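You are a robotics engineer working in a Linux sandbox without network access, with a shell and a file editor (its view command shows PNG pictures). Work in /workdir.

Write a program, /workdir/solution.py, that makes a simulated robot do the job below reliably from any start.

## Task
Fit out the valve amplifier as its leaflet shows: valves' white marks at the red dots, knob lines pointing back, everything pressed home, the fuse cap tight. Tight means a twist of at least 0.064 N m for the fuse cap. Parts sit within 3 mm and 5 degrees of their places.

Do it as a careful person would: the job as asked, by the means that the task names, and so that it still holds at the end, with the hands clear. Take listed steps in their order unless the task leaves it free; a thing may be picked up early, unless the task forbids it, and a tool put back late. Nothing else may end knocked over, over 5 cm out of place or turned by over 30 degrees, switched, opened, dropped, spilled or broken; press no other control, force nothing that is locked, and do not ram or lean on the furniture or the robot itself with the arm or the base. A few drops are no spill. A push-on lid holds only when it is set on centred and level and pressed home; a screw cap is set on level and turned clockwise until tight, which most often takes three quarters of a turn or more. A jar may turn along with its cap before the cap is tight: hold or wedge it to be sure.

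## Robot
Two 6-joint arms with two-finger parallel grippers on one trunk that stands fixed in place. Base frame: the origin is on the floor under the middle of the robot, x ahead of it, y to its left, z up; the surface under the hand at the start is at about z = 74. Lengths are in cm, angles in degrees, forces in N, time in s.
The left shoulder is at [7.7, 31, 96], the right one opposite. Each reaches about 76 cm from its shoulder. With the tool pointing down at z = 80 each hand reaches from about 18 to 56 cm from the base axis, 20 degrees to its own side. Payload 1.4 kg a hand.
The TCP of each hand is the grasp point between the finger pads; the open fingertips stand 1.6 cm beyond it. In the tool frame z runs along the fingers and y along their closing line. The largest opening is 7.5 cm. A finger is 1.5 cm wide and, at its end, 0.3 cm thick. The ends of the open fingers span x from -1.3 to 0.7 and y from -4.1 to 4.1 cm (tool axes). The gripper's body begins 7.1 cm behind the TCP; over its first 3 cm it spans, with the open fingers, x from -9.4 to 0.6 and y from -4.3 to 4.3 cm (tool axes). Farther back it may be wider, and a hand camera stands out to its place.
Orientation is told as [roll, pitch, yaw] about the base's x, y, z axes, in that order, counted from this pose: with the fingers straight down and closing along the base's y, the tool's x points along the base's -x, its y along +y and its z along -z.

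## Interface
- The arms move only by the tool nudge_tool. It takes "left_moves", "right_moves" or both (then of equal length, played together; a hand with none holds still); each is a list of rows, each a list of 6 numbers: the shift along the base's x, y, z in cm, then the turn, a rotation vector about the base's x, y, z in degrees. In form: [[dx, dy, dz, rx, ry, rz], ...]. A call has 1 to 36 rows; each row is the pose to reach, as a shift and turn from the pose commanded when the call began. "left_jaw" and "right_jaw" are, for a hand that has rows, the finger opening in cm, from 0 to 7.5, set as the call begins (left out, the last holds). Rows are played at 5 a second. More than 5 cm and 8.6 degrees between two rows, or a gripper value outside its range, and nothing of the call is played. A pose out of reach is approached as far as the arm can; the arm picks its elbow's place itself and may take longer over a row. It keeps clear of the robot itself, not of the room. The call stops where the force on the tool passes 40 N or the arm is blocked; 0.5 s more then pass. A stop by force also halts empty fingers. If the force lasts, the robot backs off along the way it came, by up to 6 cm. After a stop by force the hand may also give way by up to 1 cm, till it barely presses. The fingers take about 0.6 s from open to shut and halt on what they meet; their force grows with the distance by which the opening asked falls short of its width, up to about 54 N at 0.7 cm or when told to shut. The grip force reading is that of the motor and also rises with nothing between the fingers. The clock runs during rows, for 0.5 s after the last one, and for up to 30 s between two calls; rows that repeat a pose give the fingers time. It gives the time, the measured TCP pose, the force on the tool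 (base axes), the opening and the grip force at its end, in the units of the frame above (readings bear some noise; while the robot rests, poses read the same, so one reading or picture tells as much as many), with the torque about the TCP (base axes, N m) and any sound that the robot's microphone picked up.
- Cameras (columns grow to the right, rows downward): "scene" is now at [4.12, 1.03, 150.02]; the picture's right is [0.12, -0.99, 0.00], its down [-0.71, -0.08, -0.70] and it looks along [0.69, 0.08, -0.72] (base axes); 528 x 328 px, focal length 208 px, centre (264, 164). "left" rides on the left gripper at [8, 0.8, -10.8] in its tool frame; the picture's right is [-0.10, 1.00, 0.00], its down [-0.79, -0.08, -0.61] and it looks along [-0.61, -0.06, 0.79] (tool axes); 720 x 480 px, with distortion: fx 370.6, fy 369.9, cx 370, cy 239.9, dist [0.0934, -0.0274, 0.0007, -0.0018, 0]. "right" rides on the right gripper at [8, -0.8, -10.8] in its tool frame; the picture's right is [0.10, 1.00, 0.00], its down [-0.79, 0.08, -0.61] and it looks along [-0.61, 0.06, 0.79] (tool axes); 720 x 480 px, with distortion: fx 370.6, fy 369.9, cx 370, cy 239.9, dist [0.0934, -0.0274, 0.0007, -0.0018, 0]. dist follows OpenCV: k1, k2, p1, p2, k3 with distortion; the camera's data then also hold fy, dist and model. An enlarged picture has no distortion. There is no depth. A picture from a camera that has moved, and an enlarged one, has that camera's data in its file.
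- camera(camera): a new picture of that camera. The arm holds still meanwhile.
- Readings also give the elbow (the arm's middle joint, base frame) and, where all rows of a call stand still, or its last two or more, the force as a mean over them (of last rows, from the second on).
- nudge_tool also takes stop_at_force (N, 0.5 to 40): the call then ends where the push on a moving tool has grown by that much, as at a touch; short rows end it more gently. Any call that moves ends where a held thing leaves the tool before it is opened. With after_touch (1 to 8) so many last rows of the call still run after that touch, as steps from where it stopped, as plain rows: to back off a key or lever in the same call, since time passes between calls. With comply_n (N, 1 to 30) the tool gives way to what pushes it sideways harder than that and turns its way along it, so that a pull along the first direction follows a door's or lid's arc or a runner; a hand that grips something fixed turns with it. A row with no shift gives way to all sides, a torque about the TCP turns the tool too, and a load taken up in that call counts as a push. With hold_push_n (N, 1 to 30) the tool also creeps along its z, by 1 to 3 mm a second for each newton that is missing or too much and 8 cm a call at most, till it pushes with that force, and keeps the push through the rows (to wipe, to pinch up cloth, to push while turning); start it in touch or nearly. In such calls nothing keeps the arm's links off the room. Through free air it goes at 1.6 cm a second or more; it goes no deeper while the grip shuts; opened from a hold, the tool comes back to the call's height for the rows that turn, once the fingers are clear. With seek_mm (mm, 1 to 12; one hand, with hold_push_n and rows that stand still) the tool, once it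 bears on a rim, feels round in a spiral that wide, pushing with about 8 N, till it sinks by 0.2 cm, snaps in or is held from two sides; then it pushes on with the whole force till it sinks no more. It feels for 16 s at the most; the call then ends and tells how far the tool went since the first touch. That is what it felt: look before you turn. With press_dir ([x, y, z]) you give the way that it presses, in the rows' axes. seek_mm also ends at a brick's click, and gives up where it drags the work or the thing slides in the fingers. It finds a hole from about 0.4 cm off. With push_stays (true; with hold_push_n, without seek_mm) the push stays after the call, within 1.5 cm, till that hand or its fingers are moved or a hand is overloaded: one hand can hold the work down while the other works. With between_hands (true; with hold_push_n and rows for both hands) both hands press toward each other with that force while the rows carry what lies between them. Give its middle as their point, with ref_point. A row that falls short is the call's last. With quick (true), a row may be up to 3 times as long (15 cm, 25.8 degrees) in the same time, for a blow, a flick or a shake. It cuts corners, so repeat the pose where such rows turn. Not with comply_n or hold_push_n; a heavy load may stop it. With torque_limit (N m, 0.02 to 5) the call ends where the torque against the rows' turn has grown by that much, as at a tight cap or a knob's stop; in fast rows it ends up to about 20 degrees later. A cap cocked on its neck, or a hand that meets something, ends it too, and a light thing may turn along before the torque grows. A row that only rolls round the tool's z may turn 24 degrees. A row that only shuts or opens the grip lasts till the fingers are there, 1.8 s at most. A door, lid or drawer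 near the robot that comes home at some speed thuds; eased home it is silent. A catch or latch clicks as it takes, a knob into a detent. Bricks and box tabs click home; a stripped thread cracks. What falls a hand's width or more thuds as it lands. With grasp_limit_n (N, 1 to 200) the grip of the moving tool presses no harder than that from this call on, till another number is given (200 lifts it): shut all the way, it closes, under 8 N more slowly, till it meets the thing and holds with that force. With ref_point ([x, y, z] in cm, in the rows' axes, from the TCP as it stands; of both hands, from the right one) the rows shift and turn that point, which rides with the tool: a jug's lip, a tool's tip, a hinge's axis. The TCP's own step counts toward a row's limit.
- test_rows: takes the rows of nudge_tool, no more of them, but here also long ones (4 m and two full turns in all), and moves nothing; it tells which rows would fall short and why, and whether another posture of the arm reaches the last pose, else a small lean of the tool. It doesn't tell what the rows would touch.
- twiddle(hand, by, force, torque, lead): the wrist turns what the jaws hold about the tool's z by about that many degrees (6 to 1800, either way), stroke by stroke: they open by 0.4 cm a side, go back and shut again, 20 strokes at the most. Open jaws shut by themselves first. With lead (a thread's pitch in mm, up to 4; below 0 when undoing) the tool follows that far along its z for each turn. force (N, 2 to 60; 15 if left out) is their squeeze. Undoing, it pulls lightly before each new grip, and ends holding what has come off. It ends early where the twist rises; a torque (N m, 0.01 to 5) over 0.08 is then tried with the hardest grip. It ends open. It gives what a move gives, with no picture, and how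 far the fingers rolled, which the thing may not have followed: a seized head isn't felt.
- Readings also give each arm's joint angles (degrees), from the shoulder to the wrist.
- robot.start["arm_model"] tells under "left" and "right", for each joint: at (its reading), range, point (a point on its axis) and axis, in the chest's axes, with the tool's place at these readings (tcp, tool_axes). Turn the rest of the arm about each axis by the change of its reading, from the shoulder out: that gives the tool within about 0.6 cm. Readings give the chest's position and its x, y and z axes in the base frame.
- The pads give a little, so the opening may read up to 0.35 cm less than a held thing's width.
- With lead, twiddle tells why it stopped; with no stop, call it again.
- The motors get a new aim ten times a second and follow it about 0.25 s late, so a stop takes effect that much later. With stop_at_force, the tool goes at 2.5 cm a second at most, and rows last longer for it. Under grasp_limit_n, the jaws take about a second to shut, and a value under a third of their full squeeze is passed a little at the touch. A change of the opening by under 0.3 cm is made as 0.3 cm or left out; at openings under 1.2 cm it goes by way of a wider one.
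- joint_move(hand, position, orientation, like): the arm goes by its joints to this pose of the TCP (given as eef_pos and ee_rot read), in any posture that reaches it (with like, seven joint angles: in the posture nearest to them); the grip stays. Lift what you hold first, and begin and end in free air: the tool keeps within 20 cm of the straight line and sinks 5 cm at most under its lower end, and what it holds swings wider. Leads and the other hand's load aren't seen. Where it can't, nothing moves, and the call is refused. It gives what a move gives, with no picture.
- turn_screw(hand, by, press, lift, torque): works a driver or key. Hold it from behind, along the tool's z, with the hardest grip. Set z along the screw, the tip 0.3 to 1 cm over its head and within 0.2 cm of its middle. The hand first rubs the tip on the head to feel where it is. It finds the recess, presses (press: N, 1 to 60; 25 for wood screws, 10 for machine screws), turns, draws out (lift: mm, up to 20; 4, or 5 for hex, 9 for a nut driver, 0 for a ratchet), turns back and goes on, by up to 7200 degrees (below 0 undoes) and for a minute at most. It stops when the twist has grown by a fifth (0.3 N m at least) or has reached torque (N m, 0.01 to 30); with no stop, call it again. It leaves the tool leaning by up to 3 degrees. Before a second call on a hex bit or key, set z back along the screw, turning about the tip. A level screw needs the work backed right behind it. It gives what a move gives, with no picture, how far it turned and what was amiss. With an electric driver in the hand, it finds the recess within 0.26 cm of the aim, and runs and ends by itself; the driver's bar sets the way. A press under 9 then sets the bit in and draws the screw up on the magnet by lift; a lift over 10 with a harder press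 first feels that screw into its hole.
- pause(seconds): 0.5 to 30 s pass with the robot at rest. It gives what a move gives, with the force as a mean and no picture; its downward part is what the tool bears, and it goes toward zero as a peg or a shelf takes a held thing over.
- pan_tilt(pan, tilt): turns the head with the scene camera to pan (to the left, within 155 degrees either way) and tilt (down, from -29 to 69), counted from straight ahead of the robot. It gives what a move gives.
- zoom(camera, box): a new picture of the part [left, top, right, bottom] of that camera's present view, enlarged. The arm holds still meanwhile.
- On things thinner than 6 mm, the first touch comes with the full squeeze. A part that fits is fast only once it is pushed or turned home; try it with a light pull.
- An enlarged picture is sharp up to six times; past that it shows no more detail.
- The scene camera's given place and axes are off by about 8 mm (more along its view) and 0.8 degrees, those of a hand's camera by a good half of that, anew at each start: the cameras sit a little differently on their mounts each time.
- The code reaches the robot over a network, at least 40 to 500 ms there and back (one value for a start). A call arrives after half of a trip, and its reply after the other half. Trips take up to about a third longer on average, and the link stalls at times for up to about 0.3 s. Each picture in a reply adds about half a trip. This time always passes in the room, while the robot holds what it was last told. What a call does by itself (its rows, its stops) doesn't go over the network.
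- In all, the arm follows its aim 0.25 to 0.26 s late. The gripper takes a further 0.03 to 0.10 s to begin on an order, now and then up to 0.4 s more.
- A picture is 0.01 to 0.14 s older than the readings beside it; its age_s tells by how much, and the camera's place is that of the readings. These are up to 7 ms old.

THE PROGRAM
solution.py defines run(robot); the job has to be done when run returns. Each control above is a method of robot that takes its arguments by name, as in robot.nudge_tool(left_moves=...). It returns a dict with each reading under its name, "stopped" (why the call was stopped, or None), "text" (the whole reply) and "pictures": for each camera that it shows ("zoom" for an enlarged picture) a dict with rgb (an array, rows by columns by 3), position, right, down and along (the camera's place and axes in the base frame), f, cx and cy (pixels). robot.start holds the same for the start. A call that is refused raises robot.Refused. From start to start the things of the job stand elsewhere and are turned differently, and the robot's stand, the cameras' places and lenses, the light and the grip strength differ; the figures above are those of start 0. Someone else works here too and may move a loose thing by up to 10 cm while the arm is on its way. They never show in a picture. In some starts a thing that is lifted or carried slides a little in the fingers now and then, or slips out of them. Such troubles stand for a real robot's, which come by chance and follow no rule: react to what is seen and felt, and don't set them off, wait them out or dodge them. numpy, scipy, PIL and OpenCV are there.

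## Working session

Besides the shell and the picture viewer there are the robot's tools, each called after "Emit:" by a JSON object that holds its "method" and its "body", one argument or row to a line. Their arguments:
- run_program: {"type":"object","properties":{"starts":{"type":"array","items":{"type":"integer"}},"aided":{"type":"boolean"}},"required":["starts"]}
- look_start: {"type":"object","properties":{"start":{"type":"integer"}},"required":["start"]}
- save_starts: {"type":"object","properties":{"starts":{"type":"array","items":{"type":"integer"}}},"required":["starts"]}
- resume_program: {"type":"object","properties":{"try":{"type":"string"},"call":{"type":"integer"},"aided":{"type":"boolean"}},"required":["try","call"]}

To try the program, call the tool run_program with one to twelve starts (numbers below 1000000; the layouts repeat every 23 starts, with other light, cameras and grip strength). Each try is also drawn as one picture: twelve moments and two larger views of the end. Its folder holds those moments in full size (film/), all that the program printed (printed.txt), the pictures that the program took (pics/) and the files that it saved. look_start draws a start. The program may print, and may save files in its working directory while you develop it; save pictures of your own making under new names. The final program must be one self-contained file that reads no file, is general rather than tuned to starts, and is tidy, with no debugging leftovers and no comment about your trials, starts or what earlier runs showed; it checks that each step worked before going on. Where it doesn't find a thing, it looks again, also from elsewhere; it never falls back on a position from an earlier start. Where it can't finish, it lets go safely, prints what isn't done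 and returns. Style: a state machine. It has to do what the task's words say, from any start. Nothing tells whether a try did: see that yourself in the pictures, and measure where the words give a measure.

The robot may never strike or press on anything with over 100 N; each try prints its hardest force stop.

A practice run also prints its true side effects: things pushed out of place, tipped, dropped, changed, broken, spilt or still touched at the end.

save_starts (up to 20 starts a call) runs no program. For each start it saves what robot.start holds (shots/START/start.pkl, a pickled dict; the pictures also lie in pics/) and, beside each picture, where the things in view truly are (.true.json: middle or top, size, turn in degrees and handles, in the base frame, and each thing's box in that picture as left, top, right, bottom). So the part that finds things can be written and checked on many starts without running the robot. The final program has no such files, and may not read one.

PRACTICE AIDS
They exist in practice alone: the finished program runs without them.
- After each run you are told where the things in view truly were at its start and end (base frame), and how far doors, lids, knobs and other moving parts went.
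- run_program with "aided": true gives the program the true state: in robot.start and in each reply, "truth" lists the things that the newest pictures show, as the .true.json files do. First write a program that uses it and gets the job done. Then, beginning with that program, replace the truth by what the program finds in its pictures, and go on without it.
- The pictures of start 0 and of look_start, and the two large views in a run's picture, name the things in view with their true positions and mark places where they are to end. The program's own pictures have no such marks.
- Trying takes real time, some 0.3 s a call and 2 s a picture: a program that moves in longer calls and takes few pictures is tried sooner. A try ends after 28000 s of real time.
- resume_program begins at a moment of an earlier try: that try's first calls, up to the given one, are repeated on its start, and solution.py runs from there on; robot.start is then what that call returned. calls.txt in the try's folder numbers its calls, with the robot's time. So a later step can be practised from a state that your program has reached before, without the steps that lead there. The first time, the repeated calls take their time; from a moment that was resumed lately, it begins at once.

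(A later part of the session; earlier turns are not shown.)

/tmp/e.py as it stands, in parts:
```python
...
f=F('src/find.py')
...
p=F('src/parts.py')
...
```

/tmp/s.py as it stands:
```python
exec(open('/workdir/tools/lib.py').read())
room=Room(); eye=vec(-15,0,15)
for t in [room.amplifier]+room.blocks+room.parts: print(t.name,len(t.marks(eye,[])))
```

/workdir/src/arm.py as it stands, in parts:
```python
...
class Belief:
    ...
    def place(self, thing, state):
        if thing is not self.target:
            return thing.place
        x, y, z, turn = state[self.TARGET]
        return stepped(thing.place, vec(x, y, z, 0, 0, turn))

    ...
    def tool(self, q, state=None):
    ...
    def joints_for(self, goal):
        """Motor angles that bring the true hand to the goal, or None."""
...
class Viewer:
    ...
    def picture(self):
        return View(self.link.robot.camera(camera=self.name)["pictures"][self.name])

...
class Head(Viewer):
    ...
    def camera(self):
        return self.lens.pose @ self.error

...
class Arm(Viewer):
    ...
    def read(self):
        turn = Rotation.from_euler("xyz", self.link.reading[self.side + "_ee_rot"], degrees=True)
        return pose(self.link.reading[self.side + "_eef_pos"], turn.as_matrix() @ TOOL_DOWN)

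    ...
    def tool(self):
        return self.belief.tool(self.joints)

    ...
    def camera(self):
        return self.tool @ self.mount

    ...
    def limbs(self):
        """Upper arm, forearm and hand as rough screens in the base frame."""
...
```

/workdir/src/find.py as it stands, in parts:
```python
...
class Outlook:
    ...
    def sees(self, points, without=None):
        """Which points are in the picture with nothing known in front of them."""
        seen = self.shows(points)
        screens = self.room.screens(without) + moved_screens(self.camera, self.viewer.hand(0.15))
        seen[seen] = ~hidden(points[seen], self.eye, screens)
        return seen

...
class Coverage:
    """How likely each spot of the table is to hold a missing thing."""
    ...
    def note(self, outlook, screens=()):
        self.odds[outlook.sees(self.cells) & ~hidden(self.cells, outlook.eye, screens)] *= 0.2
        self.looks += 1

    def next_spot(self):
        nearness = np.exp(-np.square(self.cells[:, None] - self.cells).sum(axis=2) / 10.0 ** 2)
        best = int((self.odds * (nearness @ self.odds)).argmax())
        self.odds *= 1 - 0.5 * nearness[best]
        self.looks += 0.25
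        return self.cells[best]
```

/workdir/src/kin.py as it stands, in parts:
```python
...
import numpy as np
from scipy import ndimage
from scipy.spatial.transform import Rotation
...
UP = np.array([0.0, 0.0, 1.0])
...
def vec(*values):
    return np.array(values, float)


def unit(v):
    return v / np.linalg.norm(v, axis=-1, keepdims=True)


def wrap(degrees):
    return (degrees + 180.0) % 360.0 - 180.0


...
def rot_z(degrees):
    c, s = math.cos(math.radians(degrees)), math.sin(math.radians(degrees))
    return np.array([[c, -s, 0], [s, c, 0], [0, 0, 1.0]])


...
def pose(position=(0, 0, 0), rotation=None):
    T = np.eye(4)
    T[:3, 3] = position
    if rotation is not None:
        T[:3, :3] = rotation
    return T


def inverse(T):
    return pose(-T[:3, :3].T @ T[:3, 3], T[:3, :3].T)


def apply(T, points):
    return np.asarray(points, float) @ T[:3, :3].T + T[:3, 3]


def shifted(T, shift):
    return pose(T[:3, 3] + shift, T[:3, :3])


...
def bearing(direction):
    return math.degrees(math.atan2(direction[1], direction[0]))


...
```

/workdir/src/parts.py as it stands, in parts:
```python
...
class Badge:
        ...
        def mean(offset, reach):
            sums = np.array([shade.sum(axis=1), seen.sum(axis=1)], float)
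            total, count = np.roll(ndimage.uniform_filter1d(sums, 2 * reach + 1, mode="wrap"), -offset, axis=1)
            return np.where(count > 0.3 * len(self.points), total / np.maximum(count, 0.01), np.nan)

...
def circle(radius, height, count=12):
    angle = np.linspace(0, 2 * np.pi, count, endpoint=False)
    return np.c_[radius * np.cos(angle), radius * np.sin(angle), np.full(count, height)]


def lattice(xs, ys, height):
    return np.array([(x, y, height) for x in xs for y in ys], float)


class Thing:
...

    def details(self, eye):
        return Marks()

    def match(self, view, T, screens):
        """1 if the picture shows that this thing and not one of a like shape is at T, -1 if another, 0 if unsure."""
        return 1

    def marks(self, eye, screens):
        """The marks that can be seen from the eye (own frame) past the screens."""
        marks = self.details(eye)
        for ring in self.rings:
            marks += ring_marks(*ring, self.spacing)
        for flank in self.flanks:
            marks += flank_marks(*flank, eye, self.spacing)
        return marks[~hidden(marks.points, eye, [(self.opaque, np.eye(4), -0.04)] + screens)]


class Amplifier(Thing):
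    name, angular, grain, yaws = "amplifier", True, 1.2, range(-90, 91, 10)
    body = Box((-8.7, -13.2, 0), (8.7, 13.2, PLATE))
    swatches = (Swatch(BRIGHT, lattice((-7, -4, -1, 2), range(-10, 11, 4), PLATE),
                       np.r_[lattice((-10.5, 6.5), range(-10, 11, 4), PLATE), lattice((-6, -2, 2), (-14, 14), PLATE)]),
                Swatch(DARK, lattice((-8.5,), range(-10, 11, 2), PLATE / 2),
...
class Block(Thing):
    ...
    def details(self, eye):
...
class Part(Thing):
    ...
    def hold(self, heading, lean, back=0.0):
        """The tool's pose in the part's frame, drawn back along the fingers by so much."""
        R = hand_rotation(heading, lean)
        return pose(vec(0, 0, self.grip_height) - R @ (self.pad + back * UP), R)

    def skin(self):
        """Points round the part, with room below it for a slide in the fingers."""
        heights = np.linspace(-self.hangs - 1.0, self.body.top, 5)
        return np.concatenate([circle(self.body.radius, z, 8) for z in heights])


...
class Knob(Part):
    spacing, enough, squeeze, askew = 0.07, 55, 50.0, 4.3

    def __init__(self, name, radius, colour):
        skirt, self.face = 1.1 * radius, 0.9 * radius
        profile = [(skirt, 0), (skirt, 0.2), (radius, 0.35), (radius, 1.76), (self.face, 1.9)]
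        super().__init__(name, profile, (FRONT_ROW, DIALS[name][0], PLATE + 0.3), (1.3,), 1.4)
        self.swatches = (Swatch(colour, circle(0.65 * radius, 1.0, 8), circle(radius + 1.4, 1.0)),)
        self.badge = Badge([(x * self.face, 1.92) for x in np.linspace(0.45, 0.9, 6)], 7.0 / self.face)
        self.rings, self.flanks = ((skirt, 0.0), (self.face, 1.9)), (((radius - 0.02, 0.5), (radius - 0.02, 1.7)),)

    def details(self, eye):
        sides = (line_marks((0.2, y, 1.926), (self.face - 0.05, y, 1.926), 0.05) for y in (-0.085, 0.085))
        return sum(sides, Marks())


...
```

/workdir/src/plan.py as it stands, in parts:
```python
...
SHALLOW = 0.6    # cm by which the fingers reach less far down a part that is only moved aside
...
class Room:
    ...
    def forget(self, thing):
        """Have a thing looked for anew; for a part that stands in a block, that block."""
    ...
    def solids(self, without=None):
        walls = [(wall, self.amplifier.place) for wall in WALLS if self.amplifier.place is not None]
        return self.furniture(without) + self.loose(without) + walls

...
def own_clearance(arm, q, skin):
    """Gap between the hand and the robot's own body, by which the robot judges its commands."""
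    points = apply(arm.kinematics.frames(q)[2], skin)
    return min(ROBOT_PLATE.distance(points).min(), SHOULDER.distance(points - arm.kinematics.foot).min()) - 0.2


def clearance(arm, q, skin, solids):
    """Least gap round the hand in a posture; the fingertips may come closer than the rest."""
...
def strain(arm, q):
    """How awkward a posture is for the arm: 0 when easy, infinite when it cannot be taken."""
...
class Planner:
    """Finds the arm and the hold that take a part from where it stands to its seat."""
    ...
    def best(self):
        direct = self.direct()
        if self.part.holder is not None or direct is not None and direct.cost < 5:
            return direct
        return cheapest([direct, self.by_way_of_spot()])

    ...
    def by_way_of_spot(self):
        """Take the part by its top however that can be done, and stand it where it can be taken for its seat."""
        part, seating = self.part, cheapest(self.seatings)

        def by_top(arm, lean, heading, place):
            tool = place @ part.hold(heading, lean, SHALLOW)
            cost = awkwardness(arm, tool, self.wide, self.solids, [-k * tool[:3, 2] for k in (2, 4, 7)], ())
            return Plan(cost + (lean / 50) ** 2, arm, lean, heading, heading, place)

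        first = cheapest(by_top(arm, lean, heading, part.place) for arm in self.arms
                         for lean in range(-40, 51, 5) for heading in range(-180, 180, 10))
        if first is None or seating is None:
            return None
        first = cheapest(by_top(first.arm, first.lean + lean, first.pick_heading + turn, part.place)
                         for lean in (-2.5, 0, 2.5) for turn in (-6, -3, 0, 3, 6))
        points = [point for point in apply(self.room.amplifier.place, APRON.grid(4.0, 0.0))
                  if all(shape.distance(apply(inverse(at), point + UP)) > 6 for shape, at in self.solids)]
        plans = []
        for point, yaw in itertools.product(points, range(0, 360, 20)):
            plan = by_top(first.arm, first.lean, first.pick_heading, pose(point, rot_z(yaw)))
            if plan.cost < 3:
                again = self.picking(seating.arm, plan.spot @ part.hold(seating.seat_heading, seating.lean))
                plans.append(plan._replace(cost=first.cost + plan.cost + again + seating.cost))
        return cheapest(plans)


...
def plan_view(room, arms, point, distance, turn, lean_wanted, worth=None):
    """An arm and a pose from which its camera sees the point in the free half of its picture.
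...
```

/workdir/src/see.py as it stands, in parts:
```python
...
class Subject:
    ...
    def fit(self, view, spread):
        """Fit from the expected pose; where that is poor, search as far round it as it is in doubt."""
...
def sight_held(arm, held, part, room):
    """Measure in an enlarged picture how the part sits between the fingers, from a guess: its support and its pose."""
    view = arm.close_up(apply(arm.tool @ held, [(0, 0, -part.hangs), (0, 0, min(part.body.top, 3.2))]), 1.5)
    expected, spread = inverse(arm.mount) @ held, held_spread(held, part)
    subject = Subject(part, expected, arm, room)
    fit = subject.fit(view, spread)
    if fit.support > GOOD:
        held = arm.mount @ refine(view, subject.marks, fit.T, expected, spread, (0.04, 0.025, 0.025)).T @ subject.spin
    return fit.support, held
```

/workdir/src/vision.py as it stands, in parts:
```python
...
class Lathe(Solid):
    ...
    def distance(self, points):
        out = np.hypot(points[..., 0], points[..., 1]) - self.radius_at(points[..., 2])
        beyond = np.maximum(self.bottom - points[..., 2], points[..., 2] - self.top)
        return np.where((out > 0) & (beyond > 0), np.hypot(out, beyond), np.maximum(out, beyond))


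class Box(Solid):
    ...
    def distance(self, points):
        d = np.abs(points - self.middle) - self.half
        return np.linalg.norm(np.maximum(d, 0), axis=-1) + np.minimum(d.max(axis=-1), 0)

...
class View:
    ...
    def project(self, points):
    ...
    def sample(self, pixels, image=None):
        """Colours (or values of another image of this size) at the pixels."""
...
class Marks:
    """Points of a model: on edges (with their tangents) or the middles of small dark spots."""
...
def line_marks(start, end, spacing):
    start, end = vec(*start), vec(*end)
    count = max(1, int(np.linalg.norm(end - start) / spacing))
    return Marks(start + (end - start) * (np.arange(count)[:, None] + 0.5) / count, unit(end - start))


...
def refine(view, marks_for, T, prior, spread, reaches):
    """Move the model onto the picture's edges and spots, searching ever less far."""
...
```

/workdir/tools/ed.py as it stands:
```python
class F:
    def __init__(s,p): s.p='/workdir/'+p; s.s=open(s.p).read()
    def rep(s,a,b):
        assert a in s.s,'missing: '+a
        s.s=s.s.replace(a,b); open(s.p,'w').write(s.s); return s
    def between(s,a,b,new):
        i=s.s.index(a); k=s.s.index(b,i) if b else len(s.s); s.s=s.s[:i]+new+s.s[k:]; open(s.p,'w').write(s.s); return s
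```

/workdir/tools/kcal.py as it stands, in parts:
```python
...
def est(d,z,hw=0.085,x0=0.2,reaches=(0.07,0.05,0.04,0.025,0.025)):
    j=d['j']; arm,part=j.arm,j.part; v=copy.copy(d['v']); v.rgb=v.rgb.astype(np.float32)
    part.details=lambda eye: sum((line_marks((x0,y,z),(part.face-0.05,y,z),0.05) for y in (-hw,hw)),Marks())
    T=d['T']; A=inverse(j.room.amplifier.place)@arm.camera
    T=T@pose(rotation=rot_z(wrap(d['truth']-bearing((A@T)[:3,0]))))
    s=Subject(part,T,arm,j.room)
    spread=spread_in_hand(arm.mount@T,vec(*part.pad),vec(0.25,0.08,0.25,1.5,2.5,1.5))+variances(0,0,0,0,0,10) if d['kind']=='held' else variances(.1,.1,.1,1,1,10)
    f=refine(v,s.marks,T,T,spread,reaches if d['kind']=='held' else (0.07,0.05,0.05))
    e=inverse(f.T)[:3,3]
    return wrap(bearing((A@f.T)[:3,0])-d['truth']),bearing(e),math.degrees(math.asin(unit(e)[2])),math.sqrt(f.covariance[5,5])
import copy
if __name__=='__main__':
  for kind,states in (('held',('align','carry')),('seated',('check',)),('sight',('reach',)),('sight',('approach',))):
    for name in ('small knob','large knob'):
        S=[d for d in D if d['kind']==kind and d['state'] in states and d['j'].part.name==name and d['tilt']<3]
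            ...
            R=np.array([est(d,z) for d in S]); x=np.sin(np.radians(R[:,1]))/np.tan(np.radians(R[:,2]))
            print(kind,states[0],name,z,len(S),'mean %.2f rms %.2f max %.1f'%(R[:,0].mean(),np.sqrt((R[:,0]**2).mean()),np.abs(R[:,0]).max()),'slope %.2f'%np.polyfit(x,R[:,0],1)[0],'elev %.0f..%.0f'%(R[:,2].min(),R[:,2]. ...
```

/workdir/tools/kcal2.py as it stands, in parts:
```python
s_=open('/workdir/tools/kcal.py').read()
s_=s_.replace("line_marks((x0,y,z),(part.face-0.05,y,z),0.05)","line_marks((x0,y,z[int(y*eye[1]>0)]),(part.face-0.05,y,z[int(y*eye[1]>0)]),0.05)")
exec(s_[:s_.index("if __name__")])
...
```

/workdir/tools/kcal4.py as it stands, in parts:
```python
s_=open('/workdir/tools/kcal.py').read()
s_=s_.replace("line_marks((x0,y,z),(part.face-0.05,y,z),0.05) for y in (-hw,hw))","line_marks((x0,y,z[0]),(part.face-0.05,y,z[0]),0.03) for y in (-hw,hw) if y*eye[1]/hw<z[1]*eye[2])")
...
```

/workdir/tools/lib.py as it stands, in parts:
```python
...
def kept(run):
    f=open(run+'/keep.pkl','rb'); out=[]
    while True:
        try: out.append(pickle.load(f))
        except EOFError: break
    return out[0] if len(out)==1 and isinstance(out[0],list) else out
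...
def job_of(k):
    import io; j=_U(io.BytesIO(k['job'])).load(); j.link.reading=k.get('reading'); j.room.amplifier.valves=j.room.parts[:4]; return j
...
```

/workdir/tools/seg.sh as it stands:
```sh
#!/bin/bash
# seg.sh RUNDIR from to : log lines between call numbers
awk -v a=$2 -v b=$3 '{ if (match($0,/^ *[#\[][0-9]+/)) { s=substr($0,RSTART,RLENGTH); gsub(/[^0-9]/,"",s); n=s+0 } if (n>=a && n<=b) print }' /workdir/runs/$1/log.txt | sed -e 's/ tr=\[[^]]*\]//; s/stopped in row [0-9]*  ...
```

```bash
cd /workdir && cat > tools/kcal5.py <<'E'
s_=open('/workdir/tools/kcal.py').read()
s_=s_.replace("line_marks((x0,y,z),(part.face-0.05,y,z),0.05)","line_marks((x0,y,z[int(y*eye[1]>0)]),(part.face-0.05,y,z[int(y*eye[1]>0)]),0.05)")
s_=s_.replace("    e=inverse(f.T)[:3,3]\n","    d['fine']=f.T; d['A']=A\n    e=inverse(f.T)[:3,3]\n")
exec(s_[:s_.index("if __name__")])
from scipy import special
def fine(view,T,face,top=1.926,half=0.08,rise=0.026,soft=1.3):
    points=lattice(np.linspace(0.3*face,0.8*face,25),np.linspace(-0.25,0.25,51),top)
    pixels=view.project(apply(T,points)); colours=view.sample(pixels); eye=inverse(T)[:3,3]-vec(0.5*face,0,top)
    P=pixels.reshape(25,51,2); along=unit(P[-1,25]-P[0,25]); a=P[12,-1]-P[12,0]
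    blur=soft*0.5/abs(a[0]*along[1]-a[1]*along[0])
    turns=np.arange(-8,8.01,0.2); res=[]
    for turn in turns:
        y=np.sign(eye[1])*(points[:,1]-points[:,0]*math.radians(turn))
        bands=[special.erf((y-e)/blur/1.414) for e in (-half,half,half+rise*abs(eye[1])/eye[2])]
        M=np.c_[bands[0]-bands[1],bands[1]-bands[2],np.ones(len(y)),points[:,:2]]
        res.append(np.square(colours-M@np.linalg.lstsq(M,colours,rcond=None)[0]).sum())
    return turns[np.argmin(res)]
for d in D:
    if d['kind']!='sight': d['r']=est(d,(1.926,1.9)); 
for kind,states in (('held',('align','carry')),('seated',('check',))):
    for name in ('small knob','large knob'):
        S=[d for d in D if d['kind']==kind and d['state'] in states and d['j'].part.name==name and d['tilt']<3]
        x=np.array([math.sin(math.radians(d['r'][1]))/math.tan(math.radians(d['r'][2])) for d in S])
        for a in ((1.926,.08,.026),(1.926,.085,.026),(1.926,.075,.026),(1.92,.08,.02),(1.92,.08,.03),(1.93,.08,.03)):
            R=[]
            for d in S:
                v=copy.copy(d['v']); v.rgb=v.rgb.astype(np.float32)
                R.append(d['r'][0]+fine(v,d['fine'],d['j'].part.face,*a))
            R=np.array(R)
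            print(kind,name,a,'mean %.2f rms %.2f max %.1f'%(R.mean(),np.sqrt((R**2).mean()),np.abs(R).max()),'slope %.2f'%np.polyfit(x,R,1)[0],[(S[i]['run'][:3],S[i]['run'][9:],S[i]['n']) for i in np.argsort(-np.abs(R))[:2]])
E
python3 tools/kcal5.py
```

```text
held small knob (1.926, 0.08, 0.026) mean -0.49 rms 0.76 max 2.0 slope 0.58 [('050', '111', 510), ('044', '105', 489)]
held small knob (1.926, 0.085, 0.026) mean -0.22 rms 0.48 max 1.4 slope 0.20 [('050', '111', 510), ('044', '105', 489)]
held small knob (1.926, 0.075, 0.026) mean -0.63 rms 1.16 max 2.4 slope 1.04 [('050', '111', 510), ('044', '105', 489)]
held small knob (1.92, 0.08, 0.02) mean -0.06 rms 0.43 max 1.1 slope 0.11 [('044', '105', 489), ('050', '111', 510)]
held small knob (1.92, 0.08, 0.03) mean 0.39 rms 0.72 max 1.8 slope -0.61 [('045', '101', 499), ('051', '128', 494)]
held small knob (1.93, 0.08, 0.03) mean -0.79 rms 1.09 max 2.6 slope 0.88 [('050', '111', 510), ('044', '105', 489)]
held large knob (1.926, 0.08, 0.026) mean 0.22 rms 0.76 max 3.5 slope 0.62 [('045', '104', 552), ('045', '104', 558)]
held large knob (1.926, 0.085, 0.026) mean 0.22 rms 0.72 max 3.3 slope 0.47 [('045', '104', 552), ('045', '104', 558)]
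held large knob (1.926, 0.075, 0.026) mean 0.20 rms 0.85 max 3.7 slope 0.77 [('045', '104', 552), ('045', '104', 558)]
held large knob (1.92, 0.08, 0.02) mean 0.20 rms 0.54 max 2.5 slope 0.20 [('045', '104', 552), ('045', '104', 558)]
held large knob (1.92, 0.08, 0.03) mean 0.31 rms 1.29 max 9.7 slope 0.07 [('045', '104', 552), ('049', '102', 586)]
held large knob (1.93, 0.08, 0.03) mean 0.25 rms 0.94 max 4.1 slope 0.87 [('045', '104', 552), ('045', '104', 558)]
seated small knob (1.926, 0.08, 0.026) mean -1.13 rms 1.95 max 3.7 slope 2.61 [('049', '114', 556), ('052', '124', 519)]
seated small knob (1.926, 0.085, 0.026) mean -1.28 rms 2.12 max 3.9 slope 2.85 [('049', '114', 556), ('052', '124', 519)]
seated small knob (1.926, 0.075, 0.026) mean -0.98 rms 1.82 max 3.7 slope 2.40 [('049', '114', 556), ('052', '124', 519)]
seated small knob (1.92, 0.08, 0.02) mean -0.90 rms 1.69 max 3.3 slope 2.16 [('049', '114', 556), ('052', '124', 519)]
seated small knob (1.92, 0.08, 0.03) mean -0.88 rms 1.66 max 3.1 slope 2.12 [('049', '114', 556), ('052', '124', 519)]
seated small knob (1.93, 0.08, 0.03) mean -1.28 rms 2.13 max 4.1 slope 2.87 [('049', '114', 556), ('052', '124', 519)]
seated large knob (1.926, 0.08, 0.026) mean 0.19 rms 0.87 max 2.2 slope 0.36 [('052', '123', 569), ('051', '117', 489)]
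seated large knob (1.926, 0.085, 0.026) mean 0.13 rms 0.89 max 2.2 slope 0.58 [('052', '123', 569), ('052', '126', 623)]
seated large knob (1.926, 0.075, 0.026) mean 0.25 rms 0.87 max 2.0 slope 0.06 [('052', '123', 569), ('051', '117', 489)]
seated large knob (1.92, 0.08, 0.02) mean 0.22 rms 0.83 max 2.0 slope 0.13 [('051', '117', 489), ('052', '123', 569)]
seated large knob (1.92, 0.08, 0.03) mean 0.23 rms 0.82 max 2.0 slope 0.16 [('051', '117', 489), ('052', '123', 569)]
seated large knob (1.93, 0.08, 0.03) mean 0.17 rms 0.89 max 2.2 slope 0.43 [('052', '123', 569), ('052', '126', 623)]
```

```bash
cd /workdir && head -12 src/kin.py && cat > /tmp/e3.py <<'E'
exec(open('tools/ed.py').read())
f=F('src/parts.py')
f.rep('''    def details(self, eye):
        sides = (line_marks((0.2, y, 1.926), (self.face - 0.05, y, 1.926), 0.05) for y in (-0.085, 0.085))
        return sum(sides, Marks())
''','''    def details(self, eye):
        """The outline of the line, which is a raised bar: the top of its far side and the foot of its near side."""
        near = math.copysign(0.085, eye[1])
        return sum((line_marks((0.2, y, z), (self.face - 0.05, y, z), 0.05) for y, z in ((-near, 1.926), (near, 1.9))),
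                   Marks())

    def further_turn(self, view, T):
        """The small turn at which the bar's top and near side, each of any colour, best explain the picture."""
        points = lattice(self.face * np.linspace(0.3, 0.8, 25), np.linspace(-0.25, 0.25, 51), 1.92)
        pixels, eye = view.project(apply(T, points)), inverse(T)[:3, 3] - points.mean(axis=0)
        along, across = unit(pixels[-1] - pixels[50]), pixels[50] - pixels[0]
        blur, colours = 0.92 / abs(np.linalg.det([along, across])), view.sample(pixels)

        def misfit(turn):
            y = np.sign(eye[1]) * (points[:, 1] - points[:, 0] * math.radians(turn))
            steps = special.erf((y[:, None] - (-0.08, 0.08, 0.08 + 0.02 * abs(eye[1]) / eye[2])) / blur)
            shapes = np.c_[np.diff(steps), points]
            return np.square(colours - shapes @ np.linalg.lstsq(shapes, colours, rcond=None)[0]).sum()

        turn = min(np.linspace(-8, 8, 81), key=misfit)
        return turn if abs(turn) < 7.5 else 0.0
''')
f.rep('''    def skin(self):
        """Points round the part, with room''','''    def further_turn(self, view, T):
        """By how many degrees an enlarged picture shows the part to be turned from T, where its edges tell too little."""
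        return 0.0

    def skin(self):
        """Points round the part, with room''')
f.rep("0.07, 55, 50.0, 4.3","0.07, 55, 50.0, 4.0")
F('src/kin.py').rep("from scipy import ndimage","from scipy import ndimage, special")
f=F('src/see.py')
f.rep('''        held = arm.mount @ refine(view, subject.marks, fit.T, expected, spread, (0.04, 0.025, 0.025)).T @ subject.spin
''','''        T = refine(view, subject.marks, fit.T, expected, spread, (0.04, 0.025, 0.025)).T @ subject.spin
        held = arm.mount @ T @ pose(rotation=rot_z(part.further_turn(view, T)))
''')
E
python3 /tmp/e3.py && cat > tools/kcal6.py <<'E'
s_=open('/workdir/tools/kcal.py').read()
exec(s_[:s_.index("def est")])
import copy
for name in ('small knob','large knob'):
    R=[]
    for d in D:
        j=d['j']
        if d['kind']=='held' and d['state'] in('align','carry') and j.part.name==name and d['tilt']<3:
            v=copy.copy(d['v']); v.rgb=v.rgb.astype(np.float32); j.arm.close_up=lambda *a: v
            s,h=sight_held(j.arm,j.arm.held,j.part,j.room)
            R.append(wrap(bearing((inverse(j.room.amplifier.place)@j.arm.tool@h)[:3,0])-d['truth']))
    R=np.array(R); print(name,len(R),R.mean(),np.sqrt((R**2).mean()),np.sort(np.abs(R))[-4:])
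E
python3 tools/kcal6.py; awk 'length>120{print FILENAME":"FNR}' src/*.py
```

```text
import collections
import contextlib
import itertools
import math

import cv2
import numpy as np
from scipy import ndimage
from scipy.spatial.transform import Rotation

# ---------------------------------------------------------------- geometry

small knob 74 -0.022402968955836093 0.4206137839106997 [0.78 0.87 0.91 0.97]
large knob 72 0.20290518937890667 0.5142362936593081 [0.97 1.02 1.43 2.23]
src/parts.py:174
```

```bash
cd /workdir && sed -i 's/"""By how many degrees an enlarged picture shows the part to be turned from T, where its edges tell too little."""/"""By how many degrees an enlarged picture shows the part turned from T, where its edges tell too little."""/' src/parts.py; for s in 119:445 126:337; do W=150 tools/seg.sh 052_start${s%:*} $((${s#*:}-1)) $((${s#*:}+3)) | grep "sight\|TROUBLE" | sed -E 's/dtool=\[[^]]*\]//'; done; cat tools/plans.py; cat exp/aid.py
```

```text
 #445 sight amplifier 0.71/203  0.5s
 #445 sight small knob 0.93/202  at=[ 40.87 -25.55 73.98] -48 d=[-0.02 -0.03 -0.02 -0.75] T(42.7, -26.0, 74.9
 #448 sight amplifier 0.72/176  0.4s
 #448 sight small knob 0.21/202  at=[ 40.88 -25.5 73.98] -48 d=[0. 0. 0. 0.] T(42.6, -19.6, 74.9)/-46/0 0.1s
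TROUBLE reach small knob Trouble('it is not where it was')
 #337 sight fuse cap 0.94/107  at=[ 52.3 -15.27 74. ] -45 d=[ 0.05 0.3 -0. -0.01] T(51.9, -15.2, 75.1)/-39/0 0.2s
 #340 sight fuse cap 0.11/107  at=[ 52.3 -15.27 74. ] -45 d=[0. 0. 0. 0.] T(49.7, -8.2, 75.1)/-38/0 0.1s
TROUBLE reach fuse cap Trouble('it is not where it was')
exec(open('/workdir/tools/lib.py').read())
def layout_truth(n):
    T=all_truth(n)
    for r in glob.glob('runs/0[2-9]*_start*'):
        if int(r.split('start')[1])%23==n and int(r[5:8])>=28 and os.path.exists(r+'/keep.pkl'):
            T+=[t for k in kept(r) if k['kind']=='truth' for t in k['truth']]
    return list({(t['name'],tuple(t['centre'])):t for t in T}.values())
def setup(n):
    j=Job(FakeRobot(n)); room_from_truth(j.room,layout_truth(n),amp_of(n)); return j
if __name__=='__main__':
  if os.environ.get('X'): exec(os.environ['X'])
  for n in map(int,sys.argv[1:]):
    j=setup(n); out=[]; t=time.time()
    for p in j.room.parts:
        if p.place is None: out.append(p.name+' unknown')
        else:
            t1=time.time(); pl=Planner(j.room,j.arms,p).best(); out.append(p.name[:3]+(' NONE' if pl is None else ' %s%d/%d/%d c%.1f'%(pl.arm.side[0],pl.lean,pl.pick_heading,pl.seat_heading,pl.cost)+('' if pl.spot is None else ' SPOT %s %.0f (%.0fs)'%(pl.spot[:2,3],bearing(pl.spot[:3,0]),time.time()-t1))))
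        p.place=j.room.seat(p); p.holder=j.room.amplifier
    print(n,' | '.join(out),'%.0fs'%(time.time()-t))
TRUE_NAME={'rectifier':'red rectifier valve','output R':'black output valve','output L':'black output valve','driver':'small driver valve','shield':'valve shield','fuse':'glass fuse','fuse cap':'fuse cap','small knob':'small knob','large knob':'large knob'}
CENTRE={'rectifier':3.65,'output R':3.95,'output L':3.95,'driver':3.0,'shield':4.8,'fuse':1.6,'fuse cap':1.1,'small knob':.94,'large knob':.94}
def true_pose(part,t): return pose(vec(*t['centre'])-UP*CENTRE[part.name],rot_z(t['yaw']+90))
def room_from_truth(room,things,amp=None):
    by=lambda n:[t for t in things if t['name']==n]
    flat=lambda t:pose((t['centre'][0],t['centre'][1],74),rot_z(t['yaw']+90))
    room.amplifier.place=(flat(by('valve amplifier')[0]) if by('valve amplifier') else amp)@pose((-.2,.1,0))
    for b in room.blocks:
        if by(b.name): b.place=flat(by(b.name)[0])
    for p in room.parts:
        c=by(TRUE_NAME[p.name])
        if p.name=='fuse' and not c: c=[dict(t,centre=list(t['centre'][:2])+[76.0]) for t in by('fuse block')]
        if p.name.startswith('output'):
            c=sorted(c,key=lambda t:apply(inverse(room.amplifier.place),t['centre'])[0])[p.name=='output L':]
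        if c: p.place=true_pose(p,c[0]); p.place[2,3]=74+p.stands
def amp_of(n):
    n%=23
    return pose((36.8,39.6,74),rot_z(45)) if n in (10,13,18) else pose((39.6,-36.8,74),rot_z(-45)) if n in (11,14,21) else pose((54,2,74))
```

```bash
cd /workdir && cat > tools/mc.py <<'E'
exec(open('/workdir/tools/lib.py').read())
rng=np.random.default_rng(int(sys.argv[1])); runs={}
for r in sorted(glob.glob('runs/04[459]*')+glob.glob('runs/05[0-9]*')): runs[int(r.split('start')[1])%23]=r
for lay in map(int,sys.argv[2:]):
    run=runs[lay]; K=kept(run); rd=[x for x in K if x.get('reading')][-1]['reading']; done=set()
    for k in K:
        if k['kind']=='state' and k['name']=='approach' and k['part'] in('shield','fuse cap','small knob','large knob') and k['part'] not in done:
            done.add(k['part']); j=job_of(k); j.link.reading=rd; part=j.part; home=part.place.copy(); out=[]; n=0
            while n<5:
                a=rng.uniform(0,360); d=rng.uniform(5,10)
                part.place=shifted(home,rot_z(a)@vec(d,0,0))@pose(rotation=rot_z(rng.uniform(-20,20)))
                if min(s.distance(apply(inverse(at),part.place[:3,3]+UP*0.8)) for s,at in j.room.solids(part))<part.body.radius+1.0: continue
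                n+=1; p=Planner(j.room,j.arms,part).best()
                if p is None or p.cost>12: out.append('%s%s/%s'%('NONE' if p is None else 'c%.0f'%p.cost,part.place[:2,3].round(0),apply(inverse(j.room.amplifier.place),part.place[:3,3])[:2].round(0)))
            if out: print(lay,part.name,home[:2,3].round(0),*out,flush=True)
E
(timeout 570 python3 tools/mc.py 1 0 1 2 3 4 5 6 7 8 9 10 11 > /tmp/mc1.txt 2>&1 &) ; timeout 570 python3 tools/mc.py 2 12 13 14 15 16 17 18 19 20 21 22 > /tmp/mc2.txt 2>&1; sleep 5; cat /tmp/mc1.txt /tmp/mc2.txt
```

```text
5 shield [68. 20.] NONE[75. 20.]/[21. 18.]
10 fuse cap [12. 52.] NONE[13. 42.]/[-16.  19.]
10 large knob [19. 34.] NONE[14. 36.]/[-19.  14.] NONE[20. 40.]/[-12.  13.] NONE[11. 35.]/[-22.  16.] NONE[15. 41.]/[-15.  17.]
13 large knob [19. 47.] NONE[16. 38.]/[-15.  14.] NONE[16. 40.]/[-14.  15.]
17 shield [69. 22.] NONE[75. 24.]/[21. 21.] NONE[74. 23.]/[20. 20.]
18 large knob [21. 37.] NONE[16. 34.]/[-19.  12.] NONE[18. 32.]/[-19.  10.]
19 shield [69. 15.] NONE[73.  9.]/[18.  9.]
21 shield [ 61. -35.] NONE[ 62. -43.]/[22. 10.]
21 small knob [ 12. -45.] NONE[  5. -42.]/[-19. -29.] NONE[  8. -40.]/[-19. -26.]
22 shield [65. 25.] NONE[74. 25.]/[21. 21.]
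```

```bash
cd /workdir && cat > tools/mc2.py <<'E'
exec(open('/workdir/tools/lib.py').read())
runs={}
for r in sorted(glob.glob('runs/04[459]*')+glob.glob('runs/05[0-9]*')): runs[int(r.split('start')[1])%23]=r
for lay,name,xy in ((5,'shield',(75,20)),(17,'shield',(75,24)),(19,'shield',(73,9)),(21,'shield',(62,-43)),(10,'large knob',(20,40)),(10,'fuse cap',(13,42)),(10,'large knob',(15,41)),(13,'large knob',(16,38)),(18,'large knob',(18,32)),(21,'small knob',(8,-40))):
    K=kept(runs[lay]); rd=[x for x in K if x.get('reading')][-1]['reading']
    k=[k for k in K if k['kind']=='state' and k['name']=='approach' and k['part']==name][0]
    j=job_of(k); j.link.reading=rd; part=j.part; part.place=pose((*xy,74)); P=Planner(j.room,j.arms,part); R=[]
    for arm in j.arms:
        for lean in range(-60,91,10):
            for heading in range(-180,180,10):
                tool=part.place@part.hold(heading,lean,SHALLOW); q=arm.belief.joints_for(tool)
                if strain(arm,q)<math.inf:
                    g=min(clearance(arm,q,P.wide,P.solids),9); g2=clearance(arm,q,P.wide,P.solids[:-2])
                    R.append((round(float(g),2),round(float(g2),2),round(float(own_clearance(arm,q,P.wide)),2),arm.side[0],lean,heading,round(float(strain(arm,q)),1)))
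    print(lay,name,xy,len(R),sorted(R)[::-1][:3])
E
python3 tools/mc2.py
```

```text
5 shield (75, 20) 31 [(2.75, 4.89, 41.44, 'l', 60, -10, 0.7), (2.55, 2.55, 41.11, 'l', 60, 0, 0.7), (2.26, 2.26, 39.73, 'l', 70, -20, 0.5)]
17 shield (75, 24) 32 [(3.18, 4.93, 41.17, 'l', 60, 0, 0.7), (2.74, 3.02, 41.45, 'l', 60, 10, 1.0), (2.67, 4.93, 41.41, 'l', 60, -10, 0.6)]
19 shield (73, 9) 33 [(1.06, 1.06, 40.13, 'l', 60, -40, 0.7), (0.98, 0.98, 38.77, 'l', 60, -30, 0.5), (0.83, 0.83, 40.16, 'l', 70, -50, 1.0)]
21 shield (62, -43) 75 [(0.97, 0.97, 38.54, 'r', 70, -70, 2.1), (0.87, 1.13, 38.6, 'r', 60, -70, 1.8), (0.38, 0.76, 27.8, 'r', 70, 0, 0.3)]
10 large knob (20, 40) 289 [(0.23, 0.23, 0.42, 'l', -30, -60, 0.7), (0.1, 0.1, 0.96, 'l', -40, -60, 0.8), (0.08, 0.08, 0.08, 'l', -40, -70, 0.9)]
10 fuse cap (13, 42) 262 [(0.34, 0.34, 0.34, 'l', -40, 90, 0.4), (0.34, 0.34, 0.34, 'l', -40, 80, 0.4), (0.1, 0.1, 0.1, 'l', -40, 70, 0.4)]
10 large knob (15, 41) 268 [(0.23, 0.23, 0.23, 'l', -40, 60, 0.4), (0.1, 0.1, 0.1, 'l', -40, 70, 0.4), (0.03, 0.03, 0.03, 'l', -40, 80, 0.4)]
13 large knob (16, 38) 277 [(-0.25, -0.25, -0.0, 'l', -10, 0, 0.5), (-0.41, -0.41, -0.41, 'l', -10, -10, 0.5), (-0.48, -0.48, -0.48, 'l', -40, -40, 0.5)]
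18 large knob (18, 32) 287 [(0.55, 0.55, 0.69, 'l', -40, -20, 0.4), (0.13, 0.13, 0.13, 'l', -40, -30, 0.4), (0.06, 0.06, 0.06, 'l', -30, -20, 0.4)]
21 small knob (8, -40) 246 [(-0.92, -0.92, -0.92, 'r', -40, -90, 0.4), (-0.93, -0.93, -0.93, 'r', -40, -100, 0.4), (-1.05, -1.05, -1.05, 'r', -40, -80, 0.4)]
```

```bash
cd /workdir && sed -i 's/for lean in range(-40, 51, 5) for heading in range(-180, 180, 10))/for lean in range(-50, 71, 5) for heading in range(-180, 180, 10))/' src/plan.py && cat > tools/mc3.py <<'E'
s_=open('/workdir/tools/mc2.py').read()
exec(s_[:s_.index("    for arm in j.arms")]+'''    t=time.time(); p=P.best(); print(lay,name,xy,p and (p.arm.side,p.lean,p.pick_heading,round(float(p.cost),1),None if p.spot is None else p.spot[:2,3]),'%.0fs'%(time.time()-t))
''')
E
python3 tools/mc3.py
```

```text
5 shield (75, 20) ('left', 62.5, -7, 5.2, array([36.01, -9.81])) 2s
17 shield (75, 24) ('left', 60, -7, 5.0, array([36.25, -9.21])) 2s
19 shield (73, 9) ('left', 55, -27, 4.4, array([ 33.16, -15.73])) 3s
21 shield (62, -43) ('right', 55, -60, 6.5, array([37.5 , -5.03])) 2s
10 large knob (20, 40) ('left', -32.5, -63, 9.8, array([41.37, 15.34])) 4s
10 fuse cap (13, 42) ('left', -40, 84, 10.2, array([29.99,  4.09])) 3s
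10 large knob (15, 41) None 3s
13 large knob (16, 38) None 1s
18 large knob (18, 32) ('left', -35, -20, 9.7, array([34.2 , 11.86])) 4s
21 small knob (8, -40) None 1s
```

```bash
cd /workdir && cat > tools/mc4.py <<'E'
exec(open('/workdir/tools/lib.py').read())
runs={}
for r in sorted(glob.glob('runs/04[459]*')+glob.glob('runs/05[0-9]*')): runs[int(r.split('start')[1])%23]=r
class FO(Outlook):
    def __init__(s,viewer,camera,room): s.viewer,s.view,s.room,s.camera=viewer,viewer.lens,room,camera; s.eye,s.back=camera[:3,3],inverse(camera)
for lay,name,pts in ((10,'large knob',[(20,40),(18,32),(17,26),(12,44),(18,36)]),(10,'fuse cap',[(13,42),(10,44),(5,46),(4,52)]),(13,'large knob',[(12,43),(10,45),(20,39)]),(21,'small knob',[(10,-43),(5,-45),(3,-48),(18,-40)])):
    K=kept(runs[lay]); rd=[x for x in K if x.get('reading')][-1]['reading']
    k=[k for k in K if k['kind']=='state' and k['name']=='approach' and k['part']==name][0]
    j=job_of(k); j.link.reading=rd; part=j.part; room=j.room; room.forget(part); cov=Coverage(room)
    for a in j.arms: rd[a.side+'_opening']=7.5
    cov.note(FO(j.head,j.head.camera,room),[l for a in j.arms for l in a.limbs()]); first={}; spots=[]
    while cov.looks<=14:
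        spot=cov.next_spot(); arm,goal=plan_view(room,j.arms,spot,30,0,0); spots.append(tuple(spot[:2].round().astype(int).tolist())+(() if arm else ('x',)))
        if arm is None: continue
        o=FO(arm,goal@arm.mount,room); cov.note(o)
        for p in pts:
            P=vec(*p,74)+np.r_[circle(part.body.radius,0,8),circle(part.body.radius,1.9,8)]
            if o.sees(P).mean()>0.8: first.setdefault(p,[]).append(len(spots))
    print(lay,name,part.former[:2].round(),{p:first.get(p) for p in pts},spots)
E
python3 tools/mc4.py
```

```text
10 large knob [19. 34.] {(20, 40): [1], (18, 32): None, (17, 26): None, (12, 44): [2, 7], (18, 36): None} [(19, 35), (16, 44), (19, 24), (47, 46), (58, 29), (39, 55), (16, 44), (58, 24), (53, 41), (19, 24), (2, 47)]
10 fuse cap [12. 52.] {(13, 42): None, (10, 44): [2], (5, 46): [2, 7], (4, 52): [2, 7]} [(16, 49), (10, 44), (16, 61), (47, 46), (58, 29), (39, 55), (2, 47), (58, 24), (19, 35), (53, 41), (67, 32)]
13 large knob [19. 47.] {(12, 43): None, (10, 45): None, (20, 39): [2, 8]} [(18, 52), (18, 41), (26, 55), (9, 49), (26, 55), (55, 32), (43, 49), (18, 35), (52, 23), (26, 55), (60, 26)]
21 small knob [ 12. -45.] {(10, -43): None, (5, -45): [3], (3, -48): [3], (18, -40): [2, 11]} [(15, -48), (18, -39), (7, -45), (46, -45), (35, -56), (57, -33), (43, -13), (18, -22), (29, -56), (52, -39), (18, -39)]
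```

```bash
cd /workdir && ls && wc -l src/*.py && cat b.sh mk.sh
```

```text
__pycache__
b.sh
bak
exp
mk.sh
pics
runs
shots
solution.py
src
start0
tools
view
   341 src/arm.py
   159 src/find.py
   524 src/job.py
   149 src/kin.py
     2 src/main.py
    60 src/model.py
   304 src/parts.py
   280 src/plan.py
   152 src/see.py
   363 src/vision.py
  2334 total
#!/bin/bash
cd /workdir; ./mk.sh src/{kin,vision,model,parts,arm,plan,see,find,job}.py exp/{aid,dbg}.py "$@"
#!/bin/bash
# concatenate parts into solution.py
cd /workdir
out=""
for f in "$@"; do cat $f; echo; echo; done > solution.py
python3 -m py_compile solution.py
```

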